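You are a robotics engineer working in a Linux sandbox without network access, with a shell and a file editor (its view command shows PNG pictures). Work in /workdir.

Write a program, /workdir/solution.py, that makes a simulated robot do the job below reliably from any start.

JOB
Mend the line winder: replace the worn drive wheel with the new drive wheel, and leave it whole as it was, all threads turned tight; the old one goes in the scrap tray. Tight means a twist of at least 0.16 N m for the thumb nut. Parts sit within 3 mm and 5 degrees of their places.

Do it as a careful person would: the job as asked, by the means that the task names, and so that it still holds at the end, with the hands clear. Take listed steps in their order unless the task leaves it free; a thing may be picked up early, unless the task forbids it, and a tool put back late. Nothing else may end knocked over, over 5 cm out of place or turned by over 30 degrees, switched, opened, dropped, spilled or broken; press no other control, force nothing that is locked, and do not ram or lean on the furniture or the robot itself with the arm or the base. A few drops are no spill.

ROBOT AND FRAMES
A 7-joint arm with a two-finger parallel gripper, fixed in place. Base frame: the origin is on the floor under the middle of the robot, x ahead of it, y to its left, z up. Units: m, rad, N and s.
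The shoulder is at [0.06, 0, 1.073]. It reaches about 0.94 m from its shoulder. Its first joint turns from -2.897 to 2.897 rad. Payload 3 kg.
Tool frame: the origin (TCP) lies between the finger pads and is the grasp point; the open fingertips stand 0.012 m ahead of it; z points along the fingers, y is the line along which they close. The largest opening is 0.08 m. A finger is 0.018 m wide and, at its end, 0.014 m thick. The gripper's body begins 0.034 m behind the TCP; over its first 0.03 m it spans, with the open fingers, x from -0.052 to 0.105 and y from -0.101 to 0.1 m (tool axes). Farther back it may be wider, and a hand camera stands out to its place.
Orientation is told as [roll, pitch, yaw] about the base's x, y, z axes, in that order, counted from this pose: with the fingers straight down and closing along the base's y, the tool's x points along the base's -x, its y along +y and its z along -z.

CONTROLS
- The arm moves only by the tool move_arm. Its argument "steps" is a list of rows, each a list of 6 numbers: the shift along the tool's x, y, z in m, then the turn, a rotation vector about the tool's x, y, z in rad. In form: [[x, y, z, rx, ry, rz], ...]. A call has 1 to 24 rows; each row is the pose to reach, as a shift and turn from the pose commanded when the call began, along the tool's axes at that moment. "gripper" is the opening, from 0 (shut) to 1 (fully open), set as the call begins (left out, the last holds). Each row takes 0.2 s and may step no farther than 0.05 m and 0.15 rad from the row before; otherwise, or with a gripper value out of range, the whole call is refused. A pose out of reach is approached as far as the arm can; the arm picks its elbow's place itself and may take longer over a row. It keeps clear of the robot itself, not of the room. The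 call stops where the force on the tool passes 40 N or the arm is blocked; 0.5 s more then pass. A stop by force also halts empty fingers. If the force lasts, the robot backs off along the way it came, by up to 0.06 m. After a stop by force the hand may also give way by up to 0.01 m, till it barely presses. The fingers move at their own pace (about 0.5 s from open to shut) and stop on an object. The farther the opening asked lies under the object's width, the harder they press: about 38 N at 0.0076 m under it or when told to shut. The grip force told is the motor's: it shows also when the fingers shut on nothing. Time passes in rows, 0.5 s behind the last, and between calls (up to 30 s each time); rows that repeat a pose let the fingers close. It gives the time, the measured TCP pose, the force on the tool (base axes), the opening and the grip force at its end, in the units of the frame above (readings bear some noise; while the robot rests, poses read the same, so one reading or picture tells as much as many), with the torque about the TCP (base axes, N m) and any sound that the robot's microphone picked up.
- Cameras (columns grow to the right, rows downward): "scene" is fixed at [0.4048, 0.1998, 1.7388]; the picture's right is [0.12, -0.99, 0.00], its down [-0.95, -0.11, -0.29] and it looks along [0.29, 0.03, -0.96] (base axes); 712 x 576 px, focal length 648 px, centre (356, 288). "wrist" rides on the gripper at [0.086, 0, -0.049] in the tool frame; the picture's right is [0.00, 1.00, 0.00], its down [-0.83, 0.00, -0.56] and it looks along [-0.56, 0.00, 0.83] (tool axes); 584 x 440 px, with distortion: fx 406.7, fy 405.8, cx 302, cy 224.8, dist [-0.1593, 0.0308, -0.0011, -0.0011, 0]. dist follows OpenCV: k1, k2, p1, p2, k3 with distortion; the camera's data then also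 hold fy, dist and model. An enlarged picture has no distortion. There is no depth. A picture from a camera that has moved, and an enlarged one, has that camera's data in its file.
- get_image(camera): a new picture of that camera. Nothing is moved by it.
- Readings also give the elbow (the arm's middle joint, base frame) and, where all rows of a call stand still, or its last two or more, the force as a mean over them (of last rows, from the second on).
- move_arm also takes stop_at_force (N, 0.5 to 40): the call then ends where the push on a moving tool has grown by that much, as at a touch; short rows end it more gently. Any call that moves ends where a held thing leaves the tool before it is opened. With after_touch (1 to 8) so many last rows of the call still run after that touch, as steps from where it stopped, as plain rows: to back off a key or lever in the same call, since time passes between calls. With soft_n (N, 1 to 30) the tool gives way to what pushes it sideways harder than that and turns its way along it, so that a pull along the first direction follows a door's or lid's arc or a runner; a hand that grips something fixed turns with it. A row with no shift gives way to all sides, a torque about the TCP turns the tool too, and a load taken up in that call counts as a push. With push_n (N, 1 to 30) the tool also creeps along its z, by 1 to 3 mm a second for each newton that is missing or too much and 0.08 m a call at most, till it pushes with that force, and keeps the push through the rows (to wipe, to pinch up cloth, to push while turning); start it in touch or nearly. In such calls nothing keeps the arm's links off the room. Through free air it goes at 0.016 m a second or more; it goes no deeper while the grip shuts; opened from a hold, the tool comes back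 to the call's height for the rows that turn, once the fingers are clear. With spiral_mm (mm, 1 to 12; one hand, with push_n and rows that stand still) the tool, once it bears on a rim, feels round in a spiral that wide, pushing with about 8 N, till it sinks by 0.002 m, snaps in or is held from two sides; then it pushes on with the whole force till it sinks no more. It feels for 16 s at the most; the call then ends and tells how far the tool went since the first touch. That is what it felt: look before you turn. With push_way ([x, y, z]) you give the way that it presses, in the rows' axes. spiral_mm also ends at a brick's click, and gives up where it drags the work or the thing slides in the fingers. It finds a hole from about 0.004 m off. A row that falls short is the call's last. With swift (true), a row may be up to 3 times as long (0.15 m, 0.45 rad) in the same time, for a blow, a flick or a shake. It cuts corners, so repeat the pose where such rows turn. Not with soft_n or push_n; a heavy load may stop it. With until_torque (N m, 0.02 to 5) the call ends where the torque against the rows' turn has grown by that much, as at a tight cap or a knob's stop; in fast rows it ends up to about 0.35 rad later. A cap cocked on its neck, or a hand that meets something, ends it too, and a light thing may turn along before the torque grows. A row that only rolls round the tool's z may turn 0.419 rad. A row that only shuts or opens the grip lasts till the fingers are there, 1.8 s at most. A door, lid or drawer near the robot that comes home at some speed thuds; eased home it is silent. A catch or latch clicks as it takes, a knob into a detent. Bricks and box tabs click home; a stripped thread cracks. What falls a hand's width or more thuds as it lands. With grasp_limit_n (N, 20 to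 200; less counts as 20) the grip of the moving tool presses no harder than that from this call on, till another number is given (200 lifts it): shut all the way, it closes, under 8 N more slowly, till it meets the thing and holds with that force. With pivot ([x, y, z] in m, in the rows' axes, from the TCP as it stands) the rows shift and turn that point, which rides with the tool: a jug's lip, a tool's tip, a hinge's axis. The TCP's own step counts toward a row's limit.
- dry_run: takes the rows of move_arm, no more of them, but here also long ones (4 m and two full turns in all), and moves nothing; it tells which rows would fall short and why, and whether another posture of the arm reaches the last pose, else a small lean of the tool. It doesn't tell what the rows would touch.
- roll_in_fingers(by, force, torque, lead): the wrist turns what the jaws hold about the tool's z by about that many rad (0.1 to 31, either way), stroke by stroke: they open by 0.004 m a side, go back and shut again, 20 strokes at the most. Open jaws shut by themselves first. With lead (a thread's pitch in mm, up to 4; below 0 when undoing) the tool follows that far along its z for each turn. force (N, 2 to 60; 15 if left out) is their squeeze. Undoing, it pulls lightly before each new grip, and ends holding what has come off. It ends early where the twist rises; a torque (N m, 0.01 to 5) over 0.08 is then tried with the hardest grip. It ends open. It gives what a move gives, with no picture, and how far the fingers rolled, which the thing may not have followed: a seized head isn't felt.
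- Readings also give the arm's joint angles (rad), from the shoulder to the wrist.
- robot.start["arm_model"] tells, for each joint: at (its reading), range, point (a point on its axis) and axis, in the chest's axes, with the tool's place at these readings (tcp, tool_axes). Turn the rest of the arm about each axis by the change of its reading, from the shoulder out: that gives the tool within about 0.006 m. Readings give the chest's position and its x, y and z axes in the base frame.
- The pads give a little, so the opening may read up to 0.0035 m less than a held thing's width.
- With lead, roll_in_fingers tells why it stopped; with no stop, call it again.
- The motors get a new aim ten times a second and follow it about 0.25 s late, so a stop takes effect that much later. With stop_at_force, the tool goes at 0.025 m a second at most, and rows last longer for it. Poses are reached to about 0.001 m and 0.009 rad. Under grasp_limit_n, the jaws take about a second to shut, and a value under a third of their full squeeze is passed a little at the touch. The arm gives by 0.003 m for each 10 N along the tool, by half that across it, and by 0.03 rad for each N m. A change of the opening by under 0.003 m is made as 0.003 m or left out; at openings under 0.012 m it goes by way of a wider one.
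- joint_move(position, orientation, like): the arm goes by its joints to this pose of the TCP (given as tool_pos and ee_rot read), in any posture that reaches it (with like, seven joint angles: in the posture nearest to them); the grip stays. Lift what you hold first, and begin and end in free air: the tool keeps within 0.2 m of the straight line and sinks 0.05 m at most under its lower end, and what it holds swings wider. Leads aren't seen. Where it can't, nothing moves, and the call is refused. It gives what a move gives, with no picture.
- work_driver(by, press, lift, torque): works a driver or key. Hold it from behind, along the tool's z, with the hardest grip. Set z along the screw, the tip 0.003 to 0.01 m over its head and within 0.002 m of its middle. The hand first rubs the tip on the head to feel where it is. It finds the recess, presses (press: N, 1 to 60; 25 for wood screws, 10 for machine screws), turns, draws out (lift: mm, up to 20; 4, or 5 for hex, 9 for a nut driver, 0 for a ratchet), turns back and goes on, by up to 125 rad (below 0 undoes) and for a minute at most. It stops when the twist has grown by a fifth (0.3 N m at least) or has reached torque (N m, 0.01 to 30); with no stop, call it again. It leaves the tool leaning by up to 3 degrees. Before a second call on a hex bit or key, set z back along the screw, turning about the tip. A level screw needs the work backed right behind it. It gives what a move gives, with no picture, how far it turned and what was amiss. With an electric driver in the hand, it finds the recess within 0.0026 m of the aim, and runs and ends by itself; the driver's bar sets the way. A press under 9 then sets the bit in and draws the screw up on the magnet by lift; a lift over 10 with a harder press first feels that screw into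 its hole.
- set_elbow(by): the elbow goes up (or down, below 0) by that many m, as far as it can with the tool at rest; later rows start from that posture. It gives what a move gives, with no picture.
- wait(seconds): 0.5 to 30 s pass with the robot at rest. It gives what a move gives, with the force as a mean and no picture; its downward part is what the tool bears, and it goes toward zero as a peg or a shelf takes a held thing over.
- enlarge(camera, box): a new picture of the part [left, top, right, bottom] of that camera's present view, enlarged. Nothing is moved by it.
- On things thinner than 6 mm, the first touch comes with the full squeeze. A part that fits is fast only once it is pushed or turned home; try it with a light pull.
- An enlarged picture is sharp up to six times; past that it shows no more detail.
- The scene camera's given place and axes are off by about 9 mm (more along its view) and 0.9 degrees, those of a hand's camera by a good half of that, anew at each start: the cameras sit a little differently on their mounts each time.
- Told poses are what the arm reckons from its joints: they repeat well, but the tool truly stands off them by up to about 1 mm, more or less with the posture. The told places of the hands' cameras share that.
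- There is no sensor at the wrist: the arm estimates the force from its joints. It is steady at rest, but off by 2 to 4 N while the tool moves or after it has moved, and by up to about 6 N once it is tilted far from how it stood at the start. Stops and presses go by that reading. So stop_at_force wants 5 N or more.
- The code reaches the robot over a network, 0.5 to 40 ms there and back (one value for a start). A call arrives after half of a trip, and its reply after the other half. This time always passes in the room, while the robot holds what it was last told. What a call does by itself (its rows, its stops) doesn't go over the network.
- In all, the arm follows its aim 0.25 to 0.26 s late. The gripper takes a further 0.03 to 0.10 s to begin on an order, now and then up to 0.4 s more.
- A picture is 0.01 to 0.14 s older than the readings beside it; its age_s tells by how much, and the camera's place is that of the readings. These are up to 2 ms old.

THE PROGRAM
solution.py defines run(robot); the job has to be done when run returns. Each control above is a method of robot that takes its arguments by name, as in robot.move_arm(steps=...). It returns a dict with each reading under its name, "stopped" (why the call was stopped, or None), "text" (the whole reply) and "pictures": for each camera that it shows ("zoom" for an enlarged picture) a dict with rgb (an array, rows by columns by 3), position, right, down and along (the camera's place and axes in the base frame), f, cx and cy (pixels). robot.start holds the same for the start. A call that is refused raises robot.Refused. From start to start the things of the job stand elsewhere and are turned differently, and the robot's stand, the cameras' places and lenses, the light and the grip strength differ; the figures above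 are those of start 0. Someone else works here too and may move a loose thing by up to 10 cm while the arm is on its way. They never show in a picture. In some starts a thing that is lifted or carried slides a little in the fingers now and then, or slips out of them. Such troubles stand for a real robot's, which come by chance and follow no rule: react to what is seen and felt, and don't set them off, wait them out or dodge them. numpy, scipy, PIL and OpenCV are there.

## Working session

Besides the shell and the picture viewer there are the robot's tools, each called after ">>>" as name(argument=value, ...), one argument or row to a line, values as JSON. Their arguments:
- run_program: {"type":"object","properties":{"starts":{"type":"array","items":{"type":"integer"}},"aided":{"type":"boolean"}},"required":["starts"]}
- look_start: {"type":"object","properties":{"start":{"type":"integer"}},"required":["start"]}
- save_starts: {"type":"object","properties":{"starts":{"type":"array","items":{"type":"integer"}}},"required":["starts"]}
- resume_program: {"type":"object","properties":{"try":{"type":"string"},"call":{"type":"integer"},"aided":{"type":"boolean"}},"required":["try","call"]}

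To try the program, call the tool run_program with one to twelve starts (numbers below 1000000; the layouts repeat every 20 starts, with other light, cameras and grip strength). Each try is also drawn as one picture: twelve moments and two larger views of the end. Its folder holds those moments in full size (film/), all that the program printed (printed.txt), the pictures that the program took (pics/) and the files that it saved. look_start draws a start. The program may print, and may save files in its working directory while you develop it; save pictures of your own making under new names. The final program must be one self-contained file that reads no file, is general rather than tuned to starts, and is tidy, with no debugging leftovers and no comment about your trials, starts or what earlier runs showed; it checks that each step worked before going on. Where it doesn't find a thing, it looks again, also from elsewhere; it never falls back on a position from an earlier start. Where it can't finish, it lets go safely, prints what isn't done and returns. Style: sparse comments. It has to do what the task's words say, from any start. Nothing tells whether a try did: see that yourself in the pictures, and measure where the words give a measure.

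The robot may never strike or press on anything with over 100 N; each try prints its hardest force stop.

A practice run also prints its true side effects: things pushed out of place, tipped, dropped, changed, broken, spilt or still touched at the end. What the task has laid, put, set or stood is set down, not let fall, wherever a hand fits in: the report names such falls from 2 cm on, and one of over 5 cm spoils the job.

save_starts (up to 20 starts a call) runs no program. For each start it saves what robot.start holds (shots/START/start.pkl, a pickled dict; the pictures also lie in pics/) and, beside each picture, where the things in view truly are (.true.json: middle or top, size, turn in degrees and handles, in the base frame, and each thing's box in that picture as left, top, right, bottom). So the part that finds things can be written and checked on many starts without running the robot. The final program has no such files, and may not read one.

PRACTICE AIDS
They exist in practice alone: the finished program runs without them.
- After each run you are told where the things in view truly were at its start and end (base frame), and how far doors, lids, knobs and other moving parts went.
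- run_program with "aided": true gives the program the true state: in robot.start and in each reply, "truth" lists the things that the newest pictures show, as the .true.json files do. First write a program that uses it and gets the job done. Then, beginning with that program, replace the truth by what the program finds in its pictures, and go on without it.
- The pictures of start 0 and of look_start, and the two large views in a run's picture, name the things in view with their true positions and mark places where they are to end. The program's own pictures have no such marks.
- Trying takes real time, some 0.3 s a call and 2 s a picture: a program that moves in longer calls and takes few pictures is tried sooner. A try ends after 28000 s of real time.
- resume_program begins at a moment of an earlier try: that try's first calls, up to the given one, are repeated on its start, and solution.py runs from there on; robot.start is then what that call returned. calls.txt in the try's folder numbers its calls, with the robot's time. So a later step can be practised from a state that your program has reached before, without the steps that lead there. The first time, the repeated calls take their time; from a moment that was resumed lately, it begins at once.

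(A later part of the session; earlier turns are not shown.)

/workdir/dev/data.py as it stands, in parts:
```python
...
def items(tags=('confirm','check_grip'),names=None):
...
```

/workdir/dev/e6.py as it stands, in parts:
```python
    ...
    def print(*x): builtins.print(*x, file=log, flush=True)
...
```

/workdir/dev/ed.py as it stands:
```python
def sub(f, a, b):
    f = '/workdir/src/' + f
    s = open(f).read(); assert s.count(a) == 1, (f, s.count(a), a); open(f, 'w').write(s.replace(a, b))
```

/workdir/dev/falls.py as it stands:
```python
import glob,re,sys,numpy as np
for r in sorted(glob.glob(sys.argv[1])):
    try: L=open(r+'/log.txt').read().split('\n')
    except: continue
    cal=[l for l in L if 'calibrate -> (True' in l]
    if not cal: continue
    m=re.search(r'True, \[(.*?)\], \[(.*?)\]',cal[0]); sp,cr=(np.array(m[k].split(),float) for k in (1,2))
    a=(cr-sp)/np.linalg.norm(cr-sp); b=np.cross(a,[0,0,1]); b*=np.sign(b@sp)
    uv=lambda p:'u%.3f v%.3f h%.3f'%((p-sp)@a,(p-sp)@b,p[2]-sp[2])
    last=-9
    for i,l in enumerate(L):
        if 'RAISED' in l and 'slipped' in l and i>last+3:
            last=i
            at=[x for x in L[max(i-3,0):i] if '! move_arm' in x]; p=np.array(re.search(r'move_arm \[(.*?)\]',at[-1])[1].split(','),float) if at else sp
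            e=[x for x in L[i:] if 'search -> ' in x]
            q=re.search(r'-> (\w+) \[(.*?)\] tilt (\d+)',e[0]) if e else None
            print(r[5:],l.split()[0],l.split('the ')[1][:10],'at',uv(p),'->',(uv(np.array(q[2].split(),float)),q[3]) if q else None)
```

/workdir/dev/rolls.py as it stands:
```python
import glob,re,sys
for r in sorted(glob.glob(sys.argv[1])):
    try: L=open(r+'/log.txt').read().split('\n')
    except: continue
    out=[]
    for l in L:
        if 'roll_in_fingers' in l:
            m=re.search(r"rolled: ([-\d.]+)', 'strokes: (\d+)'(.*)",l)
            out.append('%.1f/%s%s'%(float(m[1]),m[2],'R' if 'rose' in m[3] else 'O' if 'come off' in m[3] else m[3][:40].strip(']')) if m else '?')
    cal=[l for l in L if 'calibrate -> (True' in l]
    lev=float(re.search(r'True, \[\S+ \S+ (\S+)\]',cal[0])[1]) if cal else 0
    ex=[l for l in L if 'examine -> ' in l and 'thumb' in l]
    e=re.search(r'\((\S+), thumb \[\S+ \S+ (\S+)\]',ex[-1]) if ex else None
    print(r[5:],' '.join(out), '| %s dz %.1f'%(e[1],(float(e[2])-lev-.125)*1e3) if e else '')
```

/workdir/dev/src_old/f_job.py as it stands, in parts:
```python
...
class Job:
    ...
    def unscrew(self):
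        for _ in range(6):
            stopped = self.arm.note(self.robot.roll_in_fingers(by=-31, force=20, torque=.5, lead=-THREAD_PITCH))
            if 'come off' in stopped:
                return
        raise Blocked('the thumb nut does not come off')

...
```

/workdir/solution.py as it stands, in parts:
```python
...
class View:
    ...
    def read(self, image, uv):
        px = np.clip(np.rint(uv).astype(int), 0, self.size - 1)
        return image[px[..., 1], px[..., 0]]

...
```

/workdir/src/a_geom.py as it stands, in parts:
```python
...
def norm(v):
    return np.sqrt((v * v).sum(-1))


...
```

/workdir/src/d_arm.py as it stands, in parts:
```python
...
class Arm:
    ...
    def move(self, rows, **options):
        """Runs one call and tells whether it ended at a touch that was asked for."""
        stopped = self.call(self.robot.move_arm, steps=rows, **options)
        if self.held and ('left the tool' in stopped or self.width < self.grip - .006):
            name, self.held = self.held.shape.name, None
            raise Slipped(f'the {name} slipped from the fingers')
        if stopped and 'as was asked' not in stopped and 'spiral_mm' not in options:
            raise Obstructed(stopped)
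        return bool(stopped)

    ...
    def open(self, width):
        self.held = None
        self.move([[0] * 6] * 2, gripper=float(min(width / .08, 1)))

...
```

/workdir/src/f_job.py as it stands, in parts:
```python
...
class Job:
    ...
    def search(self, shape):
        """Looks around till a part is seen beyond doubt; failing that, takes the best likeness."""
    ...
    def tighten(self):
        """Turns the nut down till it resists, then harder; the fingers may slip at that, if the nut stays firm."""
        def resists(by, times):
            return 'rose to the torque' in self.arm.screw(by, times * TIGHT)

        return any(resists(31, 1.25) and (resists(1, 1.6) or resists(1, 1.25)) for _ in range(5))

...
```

```bash
cd /workdir; awk '/pick worn/{f=1} f' runs/019_start159/log.txt | sed 's/stopped: //; s/the force on the tool changed by as much as was asked.*/TOUCH/; s/; the commanded pose.*//' | cut -c1-250 | sed -n 1,75p
```

```text
  403 #118  pick worn [0.8097 0.2293 0.7825] tilt 0 err[-0.3 -0.7 -0.5] ttilt 0
  403 #119    plan_grip -> ([0.810 0.228 0.802 -1.440 0.750 0.000], 0.0230, 0.0450, True)
  411 #123    match -> (0.7564, worn [0.8101 0.2297 0.7825] tilt 0 err[0.1 -0.3 -0.5] ttilt 0)
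  417 #127    match -> (0.7226, worn [0.8097 0.2300 0.7825] tilt 0 err[-0.3 -0.0 -0.5] ttilt 0)
  425 #132    ! move_arm [0.8097, 0.2288, 0.851] [0.0, 0.749, -1.44] F [2.1, 0.9, -4.3] T [-0.31, -0.22, -0.61] w 0.0076 ["stopped in row 13: TOUCH
  425 #132  pick RAISED Slipped the worn drive wheel slipped from the fingers
  425 #132  back_off
  426 #133    ! move_arm [0.8097, 0.2288, 0.851] [0.0, 0.747, -1.44] F [0.1, 0.1, -2.0] T [-0.64, 0.13, -0.58] w 0.0076 ["stopped in row 3: TOUCH
  428 #134    ! move_arm [0.8097, 0.2289, 0.8511] [0.0, 0.745, -1.442] F [2.6, 0.5, -6.3] T [-0.12, -0.35, -0.42] w 0.0076 ["stopped in row 3: TOUCH
  428 #134  search worn drive wheel
  429 #136    ! move_arm [0.8097, 0.2289, 0.8511] [0.0, 0.744, -1.444] F [4.9, 1.3, -2.9] T [-0.79, 0.61, -0.38] w 0.0076 ['stopped in row 2: the force on the tool passed its limit at 42 N (the readings are from after the stop)
  429 #137    candidates -> ((0.8721, worn [0.8091 0.2296 0.7838] tilt 0 err[0.1 -0.4 0.8] ttilt 0), (0.7482, worn [0.8097 0.2294 0.7746] tilt 3 err[0.7 -0.6 -8.4] ttilt 0), (0.2823, worn [0.5966 0.3893 0.7527] tilt 178 err[-212.4 159.3 -30.3] ttilt 
  429 #137    examine worn [0.8091 0.2296 0.7838] tilt 0 err[0.1 -0.4 0.8] ttilt 0
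  430 #139      ! move_arm [0.8097, 0.2289, 0.8512] [0.0, 0.742, -1.445] F [7.2, 1.5, -5.6] T [-0.71, 0.58, -0.4] w 0.0076 ['stopped in row 2: the force on the tool passed its limit at 44 N (the readings are from after the stop)
  431 #142      ! move_arm [0.8097, 0.2289, 0.8512] [0.0, 0.74, -1.448] F [6.3, 1.3, -5.3] T [-0.74, 0.57, -0.34] w 0.0076 ['stopped in row 3: the force on the tool passed its limit at 52 N (the readings are from after the stop)
  431 #143      match -> (0.8920, worn [0.8091 0.2296 0.7847] tilt 2 err[0.1 -0.4 1.7] ttilt 0)
  431 #143    examine -> (0.8922, worn [0.8091 0.2296 0.7839] tilt 2 err[0.1 -0.4 0.9] ttilt 0)
  431 #143  search -> worn [0.8091 0.2296 0.7839] tilt 2 err[0.1 -0.4 0.9] ttilt 0
  431 #143  look_for_tray
  434 #145    ! move_arm [0.8097, 0.229, 0.8513] [0.0, 0.739, -1.452] F [7.6, 1.7, -6.3] T [-0.63, 0.45, -0.42] w 0.0076 ['stopped in row 2: the force on the tool passed its limit at 45 N (the readings are from after the stop)
  434 #146    find_tray -> False
  435 #148    ! move_arm [0.8096, 0.229, 0.8513] [0.0, 0.737, -1.458] F [7.7, 1.7, -6.1] T [-0.57, 0.48, -0.33] w 0.0076 ['stopped in row 2: the force on the tool passed its limit at 52 N (the readings are from after the stop)
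  435 #149    find_tray -> False
  436 #151    ! move_arm [0.8096, 0.229, 0.8513] [0.0, 0.735, -1.463] F [8.4, 1.5, -7.5] T [-0.27, 0.16, -0.32] w 0.0076 ['stopped in row 2: the force on the tool passed its limit at 53 N (the readings are from after the stop)
  436 #152    find_tray -> False
  438 #154    ! move_arm [0.8096, 0.229, 0.8513] [0.0, 0.733, -1.466] F [8.5, 1.6, -5.9] T [-0.73, 0.56, -0.32] w 0.0076 ['stopped in row 2: the force on the tool passed its limit at 53 N (the readings are from after the stop)
  438 #155    find_tray -> False
  438 #155  look_for_tray RAISED Trouble the scrap tray was not found
  438 #155  withdraw
  439 #156    ! move_arm [0.8096, 0.229, 0.8514] [0.0, 0.733, -1.472] F [7.8, 1.4, -8.0] T [-0.15, -0.27, -0.38] w 0.0076 ['stopped in row 3: the force on the tool passed its limit at 61 N (the readings are from after the stop)
  439 #156  END
```

View /workdir/runs/019_start159/film.png

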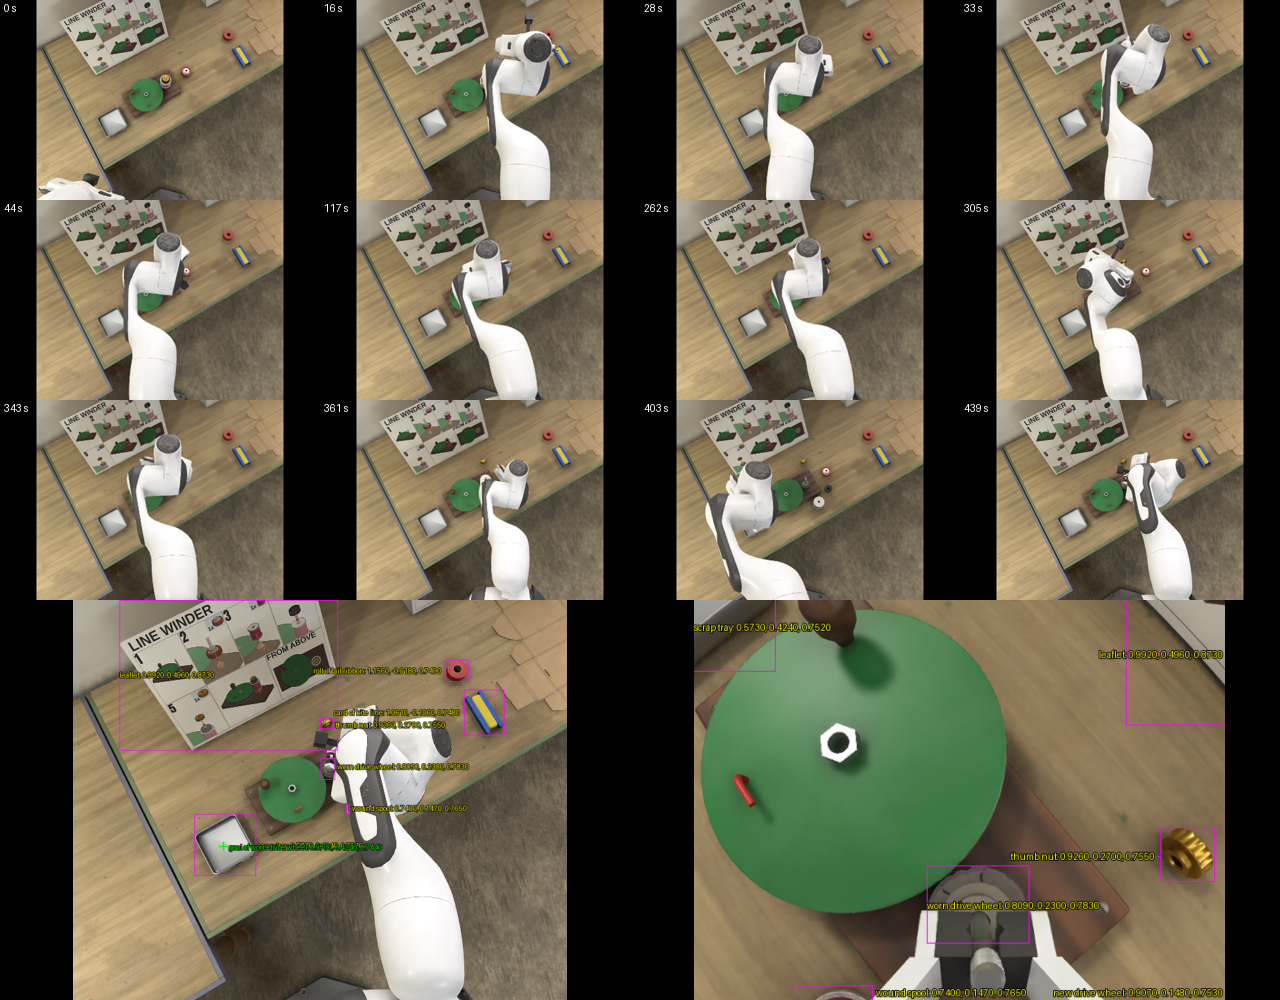

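```bash
cd /workdir; python - <<'E'
exec(open('dev/ed.py').read())
sub('d_arm.py','''            name, self.held = self.held.shape.name, None
''','''            name = self.held.shape.name
            self.open(self.grip + .01)      # the empty fingers may have shut on the spindle
''')
E
sed -i 's/raise Mishap(.test drop.)/raise Slipped("test drop")/' dev/drop.py
cat src/*.py dev/trace.py > solution.py
```

```text
(no output)
```

>>> run_program(
  starts=[159,161,162,163,164,165,166,168,170,173,175,176],
  aided=true,
)

```text
start 159: the program ran to its end; ended at 708 s after 247 calls; force stops 0; side effects: none; picture: runs/020_start159/film.png
truly, at the start (base frame, m): new drive wheel middle [0.907, 0.148, 0.753], turned 155.0 degrees; wound spool middle [0.81, 0.23, 0.821], turned -45.0 degrees; clamp disc middle [0.81, 0.23, 0.852], turned -45.0 degrees; thumb nut middle [0.81, 0.23, 0.865], turned -45.0 degrees; worn drive wheel middle [0.81, 0.23, 0.783], turned -45.0 degrees; scrap top [0.573, 0.424, 0.744], turned -45.0 degrees; scrap tray middle [0.573, 0.424, 0.752], turned -45.0 degrees
truly, at the end (base frame, m): new drive wheel middle [0.809, 0.23, 0.783], turned -136.0 degrees; wound spool middle [0.81, 0.23, 0.821], turned 111.0 degrees; clamp disc middle [0.81, 0.229, 0.852], turned -130.0 degrees; thumb nut middle [0.81, 0.23, 0.865], turned -11.0 degrees; worn drive wheel middle [0.573, 0.425, 0.757], turned -12.0 degrees; scrap top [0.573, 0.425, 0.744], turned -45.0 degrees; leaflet middle [0.992, 0.496, 0.873], turned -46.0 degrees; scrap tray middle [0.573, 0.425, 0.752], turned -45.0 degrees
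truly, parts that move: brown mailer left inner wall turns from 90 (shut) to 0 (open) degrees: -0 at the start, -0 to -0 on the way, -0 at the end; brown mailer left wall top turns from 90 (shut) to 0 (open) degrees: -0 at the start, -0 to -0 on the way, -0 at the end
The line winder is mended.

start 161: the program ran to its end; ended at 707 s after 244 calls; force stops 0; side effects: none; picture: runs/020_start161/film.png
truly, at the start (base frame, m): new drive wheel middle [0.825, 0.054, 0.753], turned 24.0 degrees; wound spool middle [0.704, 0.265, 0.821], turned -45.0 degrees; clamp disc middle [0.704, 0.265, 0.852], turned -45.0 degrees; thumb nut middle [0.704, 0.265, 0.865], turned -45.0 degrees; worn drive wheel middle [0.704, 0.265, 0.783], turned -45.0 degrees; scrap top [0.467, 0.46, 0.744], turned -45.0 degrees; scrap tray middle [0.467, 0.46, 0.752], turned -45.0 degrees
truly, at the end (base frame, m): new drive wheel middle [0.703, 0.265, 0.783], turned 63.0 degrees; wound spool middle [0.703, 0.265, 0.821], turned 75.0 degrees; clamp disc middle [0.703, 0.265, 0.852], turned -7.0 degrees; thumb nut middle [0.704, 0.265, 0.865], turned -151.0 degrees; worn drive wheel middle [0.467, 0.46, 0.757], turned -40.0 degrees; scrap top [0.467, 0.46, 0.744], turned -45.0 degrees; leaflet middle [0.799, 0.429, 0.873], turned -44.0 degrees; scrap tray middle [0.467, 0.46, 0.752], turned -45.0 degrees
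truly, parts that move: brown mailer left inner wall turns from 90 (shut) to 0 (open) degrees: -0 at the start, -0 to -0 on the way, -0 at the end
The line winder is mended.

start 162: the program ran to its end; ended at 750 s after 252 calls; force stops 0; side effects: none; picture: runs/020_start162/film.png
truly, at the start (base frame, m): new drive wheel middle [0.876, 0.098, 0.753], turned 3.0 degrees; wound spool middle [0.81, 0.23, 0.821], turned -45.0 degrees; clamp disc middle [0.81, 0.23, 0.852], turned -45.0 degrees; thumb nut middle [0.81, 0.23, 0.865], turned -45.0 degrees; worn drive wheel middle [0.81, 0.23, 0.783], turned -45.0 degrees; scrap top [0.573, 0.424, 0.744], turned -45.0 degrees
truly, at the end (base frame, m): new drive wheel middle [0.81, 0.23, 0.783], turned 110.0 degrees; wound spool middle [0.81, 0.229, 0.821], turned 25.0 degrees; clamp disc middle [0.809, 0.229, 0.852], turned -107.0 degrees; thumb nut middle [0.81, 0.23, 0.865], turned -58.0 degrees; worn drive wheel middle [0.573, 0.425, 0.757], turned -13.0 degrees; scrap top [0.573, 0.424, 0.744], turned -45.0 degrees; leaflet middle [0.921, 0.492, 0.873], turned -51.0 degrees; scrap tray middle [0.573, 0.424, 0.752], turned -45.0 degrees
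truly, parts that move: brown mailer left inner wall turns from 90 (shut) to 0 (open) degrees: -0 at the start, -0 to -0 on the way, -0 at the end; brown mailer left wall top turns from 90 (shut) to 0 (open) degrees: -0 at the start, -0 to -0 on the way, -0 at the end; brown mailer left outer wall turns from 90 (shut) to 0 (open) degrees: -0 at the start, -0 to -0 on the way, -0 at the end
The line winder is mended.

start 163: the program ran to its end; ended at 707 s after 254 calls; force stops 0; side effects: none; picture: runs/020_start163/film.png
truly, at the start (base frame, m): new drive wheel middle [0.477, 0.551, 0.753], turned -114.0 degrees; wound spool middle [0.315, 0.583, 0.821], turned -45.0 degrees; clamp disc middle [0.315, 0.583, 0.852], turned -45.0 degrees; thumb nut middle [0.315, 0.583, 0.865], turned -45.0 degrees; worn drive wheel middle [0.315, 0.583, 0.783], turned -45.0 degrees; scrap top [0.078, 0.778, 0.744], turned -45.0 degrees
truly, at the end (base frame, m): new drive wheel middle [0.315, 0.583, 0.783], turned -114.0 degrees; wound spool middle [0.314, 0.583, 0.821], turned 13.0 degrees; clamp disc middle [0.315, 0.584, 0.852], turned -38.0 degrees; thumb nut middle [0.315, 0.583, 0.865], turned -99.0 degrees; worn drive wheel middle [0.078, 0.778, 0.757], turned -155.0 degrees; scrap top [0.078, 0.778, 0.744], turned -45.0 degrees; leaflet middle [0.35, 0.854, 0.873], turned -39.0 degrees; scrap tray middle [0.078, 0.778, 0.752], turned -45.0 degrees
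The line winder is mended.

start 164: the program ran to its end; ended at 684 s after 248 calls; force stops 0; side effects: none; picture: runs/020_start164/film.png
truly, at the start (base frame, m): new drive wheel middle [0.739, -0.014, 0.753], turned 135.0 degrees; wound spool middle [0.704, 0.124, 0.821], turned -45.0 degrees; clamp disc middle [0.704, 0.124, 0.852], turned -45.0 degrees; thumb nut middle [0.704, 0.124, 0.865], turned -45.0 degrees; worn drive wheel middle [0.704, 0.124, 0.783], turned -45.0 degrees; scrap top [0.467, 0.318, 0.744], turned -45.0 degrees
truly, at the end (base frame, m): new drive wheel middle [0.703, 0.124, 0.783], turned 145.0 degrees; wound spool middle [0.703, 0.123, 0.821], turned 71.0 degrees; clamp disc middle [0.703, 0.123, 0.852], turned -2.0 degrees; thumb nut middle [0.704, 0.124, 0.865], turned -59.0 degrees; worn drive wheel middle [0.466, 0.318, 0.757], turned -47.0 degrees; scrap top [0.466, 0.318, 0.744], turned -45.0 degrees; leaflet middle [0.849, 0.362, 0.873], turned -42.0 degrees; scrap tray middle [0.466, 0.318, 0.752], turned -45.0 degrees
truly, parts that move: brown mailer left inner wall turns from 90 (shut) to 0 (open) degrees: -0 at the start, -0 to -0 on the way, -0 at the end; brown mailer left wall top turns from 90 (shut) to 0 (open) degrees: -0 at the start, -0 to -0 on the way, -0 at the end
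The line winder is mended.

start 165: the program ran to its end; ended at 721 s after 246 calls; force stops 0; side effects: none; picture: runs/020_start165/film.png
truly, at the start (base frame, m): new drive wheel middle [0.757, 0.164, 0.753], turned -57.0 degrees; wound spool middle [0.668, 0.23, 0.821], turned -45.0 degrees; clamp disc middle [0.668, 0.23, 0.852], turned -45.0 degrees; thumb nut middle [0.668, 0.23, 0.865], turned -45.0 degrees; worn drive wheel middle [0.668, 0.23, 0.783], turned -45.0 degrees; scrap top [0.431, 0.424, 0.744], turned -45.0 degrees; scrap tray middle [0.431, 0.424, 0.752], turned -45.0 degrees
truly, at the end (base frame, m): new drive wheel middle [0.668, 0.23, 0.783], turned -47.0 degrees; wound spool middle [0.668, 0.229, 0.821], turned -150.0 degrees; clamp disc middle [0.669, 0.23, 0.852], turned -102.0 degrees; thumb nut middle [0.668, 0.23, 0.865], turned -80.0 degrees; worn drive wheel middle [0.432, 0.424, 0.757], turned -48.0 degrees; scrap top [0.431, 0.424, 0.744], turned -45.0 degrees; leaflet middle [0.886, 0.408, 0.873], turned -60.0 degrees; scrap tray middle [0.431, 0.424, 0.752], turned -45.0 degrees
truly, parts that move: brown mailer left inner wall turns from 90 (shut) to 0 (open) degrees: -0 at the start, -0 to -0 on the way, -0 at the end
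The line winder is mended.

start 166: the program ran to its end; ended at 864 s after 315 calls; force stops 0; side effects: none; picture: runs/020_start166/film.png
truly, at the start (base frame, m): new drive wheel middle [0.811, -0.008, 0.753], turned -60.0 degrees; wound spool middle [0.81, 0.159, 0.821], turned -45.0 degrees; clamp disc middle [0.81, 0.159, 0.852], turned -45.0 degrees; thumb nut middle [0.81, 0.159, 0.865], turned -45.0 degrees; worn drive wheel middle [0.81, 0.159, 0.783], turned -45.0 degrees; scrap top [0.573, 0.354, 0.744], turned -45.0 degrees
truly, at the end (base frame, m): new drive wheel middle [0.809, 0.159, 0.783], turned -50.0 degrees; wound spool middle [0.81, 0.159, 0.821], turned -21.0 degrees; clamp disc middle [0.809, 0.159, 0.852], turned -99.0 degrees; thumb nut middle [0.81, 0.159, 0.865], turned 106.0 degrees; worn drive wheel middle [0.574, 0.356, 0.757], turned -30.0 degrees; scrap top [0.574, 0.354, 0.744], turned -45.0 degrees; leaflet middle [0.914, 0.483, 0.873], turned -52.0 degrees; scrap tray middle [0.574, 0.354, 0.752], turned -45.0 degrees
truly, parts that move: brown mailer left inner wall turns from 90 (shut) to 0 (open) degrees: -0 at the start, -0 to -0 on the way, -0 at the end; brown mailer left wall top turns from 90 (shut) to 0 (open) degrees: -0 at the start, -0 to -0 on the way, -0 at the end; brown mailer left outer wall turns from 90 (shut) to 0 (open) degrees: -0 at the start, -0 to -0 on the way, -0 at the end; brown mailer left back ear turns from 90 (shut) to 0 (open) degrees: 0 at the start, 0 to 0 on the way, 0 at the end; brown mailer left front ear turns from 90 (shut) to 0 (open) degrees: -0 at the start, -0 to -0 on the way, -0 at the end
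Trying again: the worn drive wheel slipped from the fingers.
Trying again: the wound spool does not go down the spindle.
The line winder is mended.

start 168: the program ran to its end; ended at 701 s after 262 calls; force stops 0; side effects: none; picture: runs/020_start168/film.png
truly, at the start (base frame, m): new drive wheel middle [0.805, 0.077, 0.753], turned -48.0 degrees; wound spool middle [0.668, 0.23, 0.821], turned -45.0 degrees; clamp disc middle [0.668, 0.23, 0.852], turned -45.0 degrees; thumb nut middle [0.668, 0.23, 0.865], turned -45.0 degrees; worn drive wheel middle [0.668, 0.23, 0.783], turned -45.0 degrees; scrap top [0.431, 0.424, 0.744], turned -45.0 degrees; scrap tray middle [0.431, 0.424, 0.752], turned -45.0 degrees
truly, at the end (base frame, m): new drive wheel middle [0.668, 0.229, 0.783], turned -16.0 degrees; wound spool middle [0.668, 0.23, 0.821], turned 116.0 degrees; clamp disc middle [0.668, 0.23, 0.852], turned -48.0 degrees; thumb nut middle [0.668, 0.23, 0.865], turned 145.0 degrees; worn drive wheel middle [0.431, 0.423, 0.757], turned -47.0 degrees; scrap top [0.431, 0.424, 0.744], turned -45.0 degrees; leaflet middle [0.876, 0.445, 0.873], turned -32.0 degrees; scrap tray middle [0.431, 0.424, 0.752], turned -45.0 degrees
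Trying again: the wound spool is not where it was.
The line winder is mended.

start 170: the program ran to its end; ended at 770 s after 278 calls; force stops 0; side effects: none; picture: runs/020_start170/film.png
truly, at the start (base frame, m): new drive wheel middle [0.806, 0.105, 0.753], turned 119.0 degrees; wound spool middle [0.633, 0.194, 0.821], turned -45.0 degrees; clamp disc middle [0.633, 0.194, 0.852], turned -45.0 degrees; thumb nut middle [0.633, 0.194, 0.865], turned -45.0 degrees; worn drive wheel middle [0.633, 0.194, 0.783], turned -45.0 degrees; scrap top [0.396, 0.389, 0.744], turned -45.0 degrees
truly, at the end (base frame, m): new drive wheel middle [0.633, 0.195, 0.783], turned 152.0 degrees; wound spool middle [0.633, 0.195, 0.821], turned -76.0 degrees; clamp disc middle [0.633, 0.195, 0.852], turned -47.0 degrees; thumb nut middle [0.633, 0.194, 0.865], turned -146.0 degrees; worn drive wheel middle [0.396, 0.389, 0.757], turned -36.0 degrees; scrap top [0.396, 0.389, 0.744], turned -45.0 degrees; leaflet middle [0.724, 0.539, 0.873], turned -30.0 degrees; scrap tray middle [0.396, 0.389, 0.752], turned -45.0 degrees
truly, parts that move: brown mailer left inner wall turns from 90 (shut) to 0 (open) degrees: -0 at the start, -0 to -0 on the way, -0 at the end; brown mailer left wall top turns from 90 (shut) to 0 (open) degrees: -0 at the start, -0 to -0 on the way, -0 at the end; brown mailer left back ear turns from 90 (shut) to 0 (open) degrees: 0 at the start, 0 to 0 on the way, 0 at the end; brown mailer left outer wall turns from 90 (shut) to 0 (open) degrees: -0 at the start, -0 to -0 on the way, -0 at the end; brown mailer left lid wing turns from 90 (shut) to 0 (open) degrees: 0 at the start, 0 to 0 on the way, 0 at the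 end
Trying again: the worn drive wheel slipped from the fingers.
The line winder is mended.

start 173: the program ran to its end; ended at 783 s after 310 calls; force stops 0; side effects: none; picture: runs/020_start173/film.png
truly, at the start (base frame, m): new drive wheel middle [0.858, 0.21, 0.753], turned -130.0 degrees; wound spool middle [0.739, 0.23, 0.821], turned -45.0 degrees; clamp disc middle [0.739, 0.23, 0.852], turned -45.0 degrees; thumb nut middle [0.739, 0.23, 0.865], turned -45.0 degrees; worn drive wheel middle [0.739, 0.23, 0.783], turned -45.0 degrees; scrap top [0.502, 0.424, 0.744], turned -45.0 degrees
truly, at the end (base frame, m): new drive wheel middle [0.738, 0.23, 0.783], turned 35.0 degrees; wound spool middle [0.739, 0.23, 0.821], turned 55.0 degrees; clamp disc middle [0.739, 0.23, 0.852], turned -117.0 degrees; thumb nut middle [0.739, 0.23, 0.865], turned -41.0 degrees; worn drive wheel middle [0.502, 0.424, 0.757], turned -29.0 degrees; scrap top [0.502, 0.424, 0.744], turned -45.0 degrees; leaflet middle [0.903, 0.447, 0.873], turned -55.0 degrees; scrap tray middle [0.502, 0.424, 0.752], turned -45.0 degrees
Trying again: the clamp disc is not where it was.
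The line winder is mended.

start 175: the program ran to its end; ended at 715 s after 264 calls; force stops 0; side effects: none; picture: runs/020_start175/film.png
truly, at the start (base frame, m): new drive wheel middle [0.751, -0.021, 0.753], turned 119.0 degrees; wound spool middle [0.81, 0.088, 0.821], turned -45.0 degrees; clamp disc middle [0.81, 0.088, 0.852], turned -45.0 degrees; thumb nut middle [0.81, 0.088, 0.865], turned -45.0 degrees; worn drive wheel middle [0.81, 0.088, 0.783], turned -45.0 degrees; scrap top [0.573, 0.283, 0.744], turned -45.0 degrees
truly, at the end (base frame, m): new drive wheel middle [0.809, 0.089, 0.783], turned 124.0 degrees; wound spool middle [0.81, 0.088, 0.821], turned 5.0 degrees; clamp disc middle [0.81, 0.089, 0.852], turned -72.0 degrees; thumb nut middle [0.81, 0.088, 0.865], turned -51.0 degrees; worn drive wheel middle [0.573, 0.283, 0.757], turned -13.0 degrees; scrap top [0.573, 0.283, 0.744], turned -45.0 degrees; leaflet middle [0.865, 0.343, 0.873], turned -53.0 degrees; scrap tray middle [0.573, 0.283, 0.752], turned -45.0 degrees
Trying again: the new drive wheel is not where it was.
The line winder is mended.

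start 176: the program ran to its end; ended at 708 s after 250 calls; force stops 0; side effects: none; picture: runs/020_start176/film.png
truly, at the start (base frame, m): new drive wheel middle [0.711, 0.045, 0.753], turned -102.0 degrees; wound spool middle [0.845, 0.124, 0.821], turned -45.0 degrees; clamp disc middle [0.845, 0.124, 0.852], turned -45.0 degrees; thumb nut middle [0.845, 0.124, 0.865], turned -45.0 degrees; worn drive wheel middle [0.845, 0.124, 0.783], turned -45.0 degrees; scrap top [0.608, 0.318, 0.744], turned -45.0 degrees
truly, at the end (base frame, m): new drive wheel middle [0.845, 0.124, 0.783], turned -110.0 degrees; wound spool middle [0.845, 0.124, 0.821], turned 9.0 degrees; clamp disc middle [0.845, 0.124, 0.852], turned -78.0 degrees; thumb nut middle [0.845, 0.124, 0.865], turned -38.0 degrees; worn drive wheel middle [0.608, 0.319, 0.757], turned -6.0 degrees; scrap top [0.607, 0.318, 0.744], turned -45.0 degrees; leaflet middle [1.042, 0.206, 0.873], turned -54.0 degrees; scrap tray middle [0.607, 0.318, 0.752], turned -45.0 degrees
truly, parts that move: brown mailer left inner wall turns from 90 (shut) to 0 (open) degrees: -0 at the start, -0 to -0 on the way, -0 at the end; brown mailer left wall top turns from 90 (shut) to 0 (open) degrees: -0 at the start, -0 to -0 on the way, -0 at the end; brown mailer left outer wall turns from 90 (shut) to 0 (open) degrees: -0 at the start, -0 to -0 on the way, -0 at the end
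The line winder is mended.
```

```bash
cd /workdir; python dev/falls.py 'runs/020*'; python dev/rolls.py 'runs/020*'; grep -h GRIP runs/020*/log.txt | awk '{printf "%s ", $4}'; echo; n=$(grep -n "does not go down" runs/020_start166/log.txt | head -1 | cut -d: -f1); sed -n "$((n-22)),$((n+22))p" runs/020_start166/log.txt | sed 's/stopped: //; s/the force on the tool changed by as much as was asked.*/TOUCH/; s/; the commanded pose.*//; s/ T \[[^]]*\]//' | cut -c1-200
```

```text
020_start166 408 worn drive at u-0.001 v-0.001 h0.153 -> ('u0.000 v-0.000 h0.043', '0')
020_start170 396 worn drive at u-0.001 v0.000 h0.098 -> ('u-0.001 v-0.001 h0.042', '2')
020_start159 -15.2/6 -15.9/6 -9.4/4O 18.3/7 15.7/6 3.6/4R 0.0/2R | 0.7146 dz -1.9
020_start161 -15.5/6 -12.6/5 -12.6/5O 18.7/7 15.7/6 3.2/4R 0.0/2R | 0.8046 dz -0.2
020_start162 -15.2/6 -15.9/6 -11.1/6 -4.6/2O 18.3/7 15.7/6 3.2/4R 0.0/2R | 0.7821 dz 1.0
020_start163 -15.5/6 -15.7/6 -9.4/4O 18.7/7 15.7/6 2.4/3R 0.0/2R | 0.7934 dz 0.2
020_start164 -15.7/6 -15.5/6 -9.4/4O 18.9/7 15.7/6 2.4/3R 0.0/2R | 0.7452 dz 0.3
020_start165 -15.5/6 -15.7/6 -12.6/5O 18.9/7 15.7/6 2.4/3R 1.0/2 0.1/2R | 0.7804 dz 0.4
020_start166 -15.2/6 -15.7/6 -12.6/5 -3.2/3 18.5/7 15.7/6 3.2/4R 0.0/2R | 0.7517 dz 0.0
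020_start168 -15.5/6 -15.7/6 -9.4/4O 18.7/7 15.7/6 3.2/4R 0.0/2R | 0.7516 dz 0.3
020_start170 -15.7/6 -15.7/6 -10.5/6R -4.8/5O 18.7/7 15.7/6 2.4/3R 0.0/2R | 0.7465 dz -0.1
020_start173 -15.5/6 -15.7/6 -9.4/4O 18.5/7 15.7/6 3.2/4R 0.0/2R | 0.8316 dz -0.9
020_start175 -15.2/6 -15.9/6 -9.4/4O 18.5/7 15.5/6 3.6/4R 0.0/2R | 0.7682 dz -0.2
020_start176 -15.0/6 -15.9/6 -9.4/4O 18.3/7 15.7/6 3.2/4R 0.0/2R | 0.8031 dz 0.2
39.2 43.7 36.4 37.2 39.2 45.0 37.1 39.2 41.7 34.7 38.2 39.2 
  477 #163    match -> (0.8656, new [0.8119 -0.0075 0.7530] tilt 0 err[0.9 0.5 -0.0] ttilt 0)
  484 #169    match -> (0.7642, new [0.8119 -0.0070 0.7786] tilt 0 err[-0.1 1.0 0.6] ttilt 0)
  484 #169  thread_on
  488 #172    match -> (0.7805, new [0.8094 0.1604 0.9035] tilt 0 err[0.4 0.4 0.5] ttilt 0)
  501 #178    ! move_arm [0.8094, 0.1583, 0.8027] [0.0, 0.759, -1.393] F [1.1, 0.6, 1.6] w 0.0224 ["stopped in row 8: TOUCH
  502 #179    ! move_arm [0.8094, 0.1582, 0.8027] [0.0, 0.759, -1.393] F [0.9, 0.8, 1.4] w 0.0224 ["stopped in row 4: TOUCH
  502 #179    lower -> 0.0003
  505 #182    match -> (0.8917, new [0.8096 0.1598 0.7830] tilt 0 err[0.6 0.8 -0.0] ttilt 0)
  505 #182  pick wound [0.9366 0.0762 0.7650] tilt 0 err[-0.4 1.2 -0.0] ttilt 0
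  505 #183    plan_grip -> ([0.935 0.076 0.773 3.534 0.750 0.000], 0.0435, 0.0655, True)
  521 #188    match -> (0.8155, wound [0.9373 0.0757 0.7650] tilt 0 err[0.3 0.7 -0.0] ttilt 0)
  526 #192    match -> (0.8150, wound [0.9372 0.0756 0.7650] tilt 0 err[0.2 0.6 -0.0] ttilt 0)
  532 #198    match -> (0.7738, wound [0.9375 0.0758 0.7890] tilt 0 err[-2.5 -0.2 1.0] ttilt 6)
  532 #198  thread_on
  540 #202    match -> (0.7937, wound [0.8097 0.1606 0.9165] tilt 0 err[-3.3 1.6 0.5] ttilt 6)
  545 #206    ! move_arm [0.808, 0.1603, 0.9103] [-0.004, 0.742, 2.969] F [-0.4, 2.4, 1.4] w 0.0422 ["stopped in row 7: TOUCH
  546 #207    ! move_arm [0.8079, 0.1601, 0.9103] [-0.004, 0.742, 2.969] F [-0.6, 2.4, 1.1] w 0.0422 ["stopped in row 4: TOUCH
  553 #208    ! move_arm [0.8047, 0.1613, 0.8847] [-0.004, 0.73, 2.962] F [1.6, 2.8, -1.4] w 0.0422 ['stopped in row 6: it sank and bears again, or is held from two sides
  554 #209    ! move_arm [0.8048, 0.1615, 0.8841] [-0.004, 0.73, 2.962] F [0.8, 2.2, -0.5] w 0.0422 ["stopped in row 3: TOUCH
  555 #210    ! move_arm [0.8046, 0.1614, 0.8828] [-0.004, 0.728, 2.962] F [1.4, 1.7, -2.2] w 0.0422 ["stopped in row 3: TOUCH
  555 #211    match -> (0.8308, wound [0.8058 0.1611 0.8732] tilt 1 err[-3.2 2.1 0.2] ttilt 4)
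  555 #211    lower -> 0.0519
  555 #211  thread_on RAISED Mishap the wound spool does not go down the spindle
  555 #211  back_off
  557 #212  park
  565 #216    ! move_arm [0.8786, -0.0092, 0.7772] [-0.002, 0.75, 2.788] F [-1.3, 1.2, 2.6] w 0.0422 ["stopped in row 7: TOUCH
  567 #217    ! move_arm [0.8784, -0.009, 0.7772] [0.0, 0.749, 2.789] F [-2.0, 1.5, 2.1] w 0.0422 ["stopped in row 4: TOUCH
  567 #217    lower -> 0.0028
  569 #220    match -> (0.8158, wound [0.8809 -0.0182 0.7650] tilt 0 err[-0.1 1.8 -0.0] ttilt 0)
  569 #220  pick wound [0.8809 -0.0182 0.7650] tilt 0 err[-0.1 1.8 -0.0] ttilt 0
  569 #221    plan_grip -> ([0.880 -0.018 0.773 2.618 0.750 0.000], 0.0435, 0.0655, True)
  572 #224    match -> (0.8600, wound [0.8808 -0.0181 0.7650] tilt 0 err[-0.2 1.9 -0.0] ttilt 0)
  574 #226    match -> (0.7177, wound [0.8808 -0.0184 0.7650] tilt 0 err[-0.2 1.6 -0.0] ttilt 0)
  581 #232    match -> (0.7866, wound [0.8804 -0.0183 0.7890] tilt 0 err[-0.6 1.7 -1.0] ttilt 0)
  581 #232  thread_on
  585 #235    match -> (0.8032, wound [0.8095 0.1594 0.9179] tilt 0 err[-0.5 1.4 -0.1] ttilt 0)
  597 #241    ! move_arm [0.809, 0.1608, 0.8297] [0.005, 0.747, 2.628] F [-0.6, 0.4, 0.1] w 0.0432 ["stopped in row 9: TOUCH
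  598 #242    ! move_arm [0.8088, 0.1609, 0.8297] [0.005, 0.747, 2.628] F [-0.9, 0.5, 0.0] w 0.0432 ["stopped in row 4: TOUCH
  598 #242    lower -> -0.0005
  602 #245    match -> (0.9315, wound [0.8095 0.1601 0.8210] tilt 0 err[-0.5 1.1 -0.0] ttilt 0)
  602 #245  pick clamp [0.7391 0.0742 0.7460] tilt 0 err[0.1 1.2 -0.0] ttilt 0
  602 #246    plan_grip -> ([0.739 0.074 0.753 1.047 0.000 0.000], 0.0365, 0.0585, True)
  610 #250    match -> (0.4723, clamp [0.7392 0.0741 0.7460] tilt 0 err[0.2 1.1 -0.0] ttilt 0)
  614 #254    match -> (0.4072, clamp [0.7394 0.0742 0.7460] tilt 0 err[0.4 1.2 -0.0] ttilt 0)
  621 #260    match -> (0.5576, clamp [0.7388 0.0750 0.7707] tilt 0 err[-0.2 1.0 -0.3] ttilt 1)
```

```bash
cd /workdir; python - <<'E'
exec(open('dev/ed.py').read())
sub('f_job.py','resists(31, 1.25) and (resists(1, 1.6) or resists(1, 1.25))','resists(31, 1.15) and (resists(1, 1.6) or resists(1, 1.15))')
E
cat > dev/scores.py <<'E'
import glob,re,sys,collections,numpy as np
S=collections.defaultdict(list); E=collections.defaultdict(list)
for pat in sys.argv[1:]:
  for r in sorted(glob.glob(pat)):
    for l in open(r+'/log.txt'):
        m=re.search(r'#(\d+) +(match|examine) -> \((\S+), (\w+) \[.*?\] tilt (\d+) err\[(.*?)\]',l)
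        if m:
            e=np.linalg.norm(np.array(m[6].split(),float))
            if e<5: (S if m[2]=='match' else E)[m[4]].append((float(m[3]),r[5:8]+r[14:]+'#'+m[1]))
for n,D in (('match',S),('examine',E)):
    for k,v in D.items(): v.sort(); print(n,k,len(v),'med %.2f'%v[len(v)//2][0],' '.join('%.2f:%s'%x for x in v[:6]))
E
python dev/scores.py 'runs/01[3489]_*' 'runs/02*'; grep -A8 "RAISED" runs/020_start173/log.txt | cut -c1-200 | head -24
```

```text
match thumb 473 med 0.76 0.38:014129#41 0.39:013110#352 0.39:018151#39 0.43:020162#222 0.43:013110#349 0.44:013109#42
match clamp 384 med 0.80 0.34:013110#299 0.35:020161#183 0.36:014134#72 0.39:020161#189 0.40:019160#222 0.40:020161#179
match wound 372 med 0.82 0.43:013115#230 0.45:013115#199 0.51:013115#128 0.53:013115#272 0.59:013115#118 0.60:013115#138
match worn 164 med 0.72 0.44:020166#143 0.51:018151#128 0.55:013111#136 0.56:020168#112 0.58:013110#137 0.58:013110#167
match new 230 med 0.86 0.09:013111#388 0.27:013111#433 0.31:013111#429 0.33:013111#425 0.37:013111#384 0.40:013111#313
examine thumb 83 med 0.82 0.61:013110#375 0.63:018149#165 0.64:013111#62 0.68:018149#196 0.68:014134#246 0.71:020159#246
examine clamp 32 med 0.78 0.64:013108#242 0.66:013111#90 0.66:013107#130 0.68:013108#119 0.68:013107#216 0.69:013107#108
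examine wound 21 med 0.68 0.43:013115#230 0.53:013115#272 0.54:013115#128 0.57:013115#118 0.61:013115#209 0.66:013109#295
examine worn 7 med 0.76 0.58:013110#167 0.69:020170#123 0.71:013111#155 0.76:020166#126 0.79:013112#173 0.84:013109#181
examine new 11 med 0.65 0.40:013111#313 0.47:013111#206 0.50:013111#189 0.57:013111#346 0.63:013111#228 0.65:013111#261
  494 #208  pick RAISED Mishap the clamp disc is not where it was
  494 #208  back_off
  495 #209  search clamp disc
  498 #212    candidates -> ((0.7131, clamp [0.6223 0.2108 0.7471] tilt 10 err[0.3 -1.2 1.1] ttilt 0), (0.1869, clamp [0.5422 0.4668 0.7635] tilt 82 err[-79.8 254.8 17.5] ttilt 0), (0.0764, clamp [0.7
  498 #212    examine clamp [0.6223 0.2108 0.7471] tilt 10 err[0.3 -1.2 1.1] ttilt 0
  508 #219      match -> (0.8733, clamp [0.6216 0.2120 0.7463] tilt 1 err[-0.4 -0.0 0.3] ttilt 0)
  508 #219    examine -> (0.8715, clamp [0.6216 0.2120 0.7465] tilt 0 err[-0.4 -0.0 0.5] ttilt 0)
  508 #219  search -> clamp [0.6216 0.2120 0.7465] tilt 0 err[-0.4 -0.0 0.5] ttilt 0
  508 #219  pick clamp [0.6216 0.2120 0.7465] tilt 0 err[-0.4 -0.0 0.5] ttilt 0
```

```bash
cd /workdir; cat src/*.py dev/trace.py dev/drop.py > solution.py
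```

```text
(no output)
```

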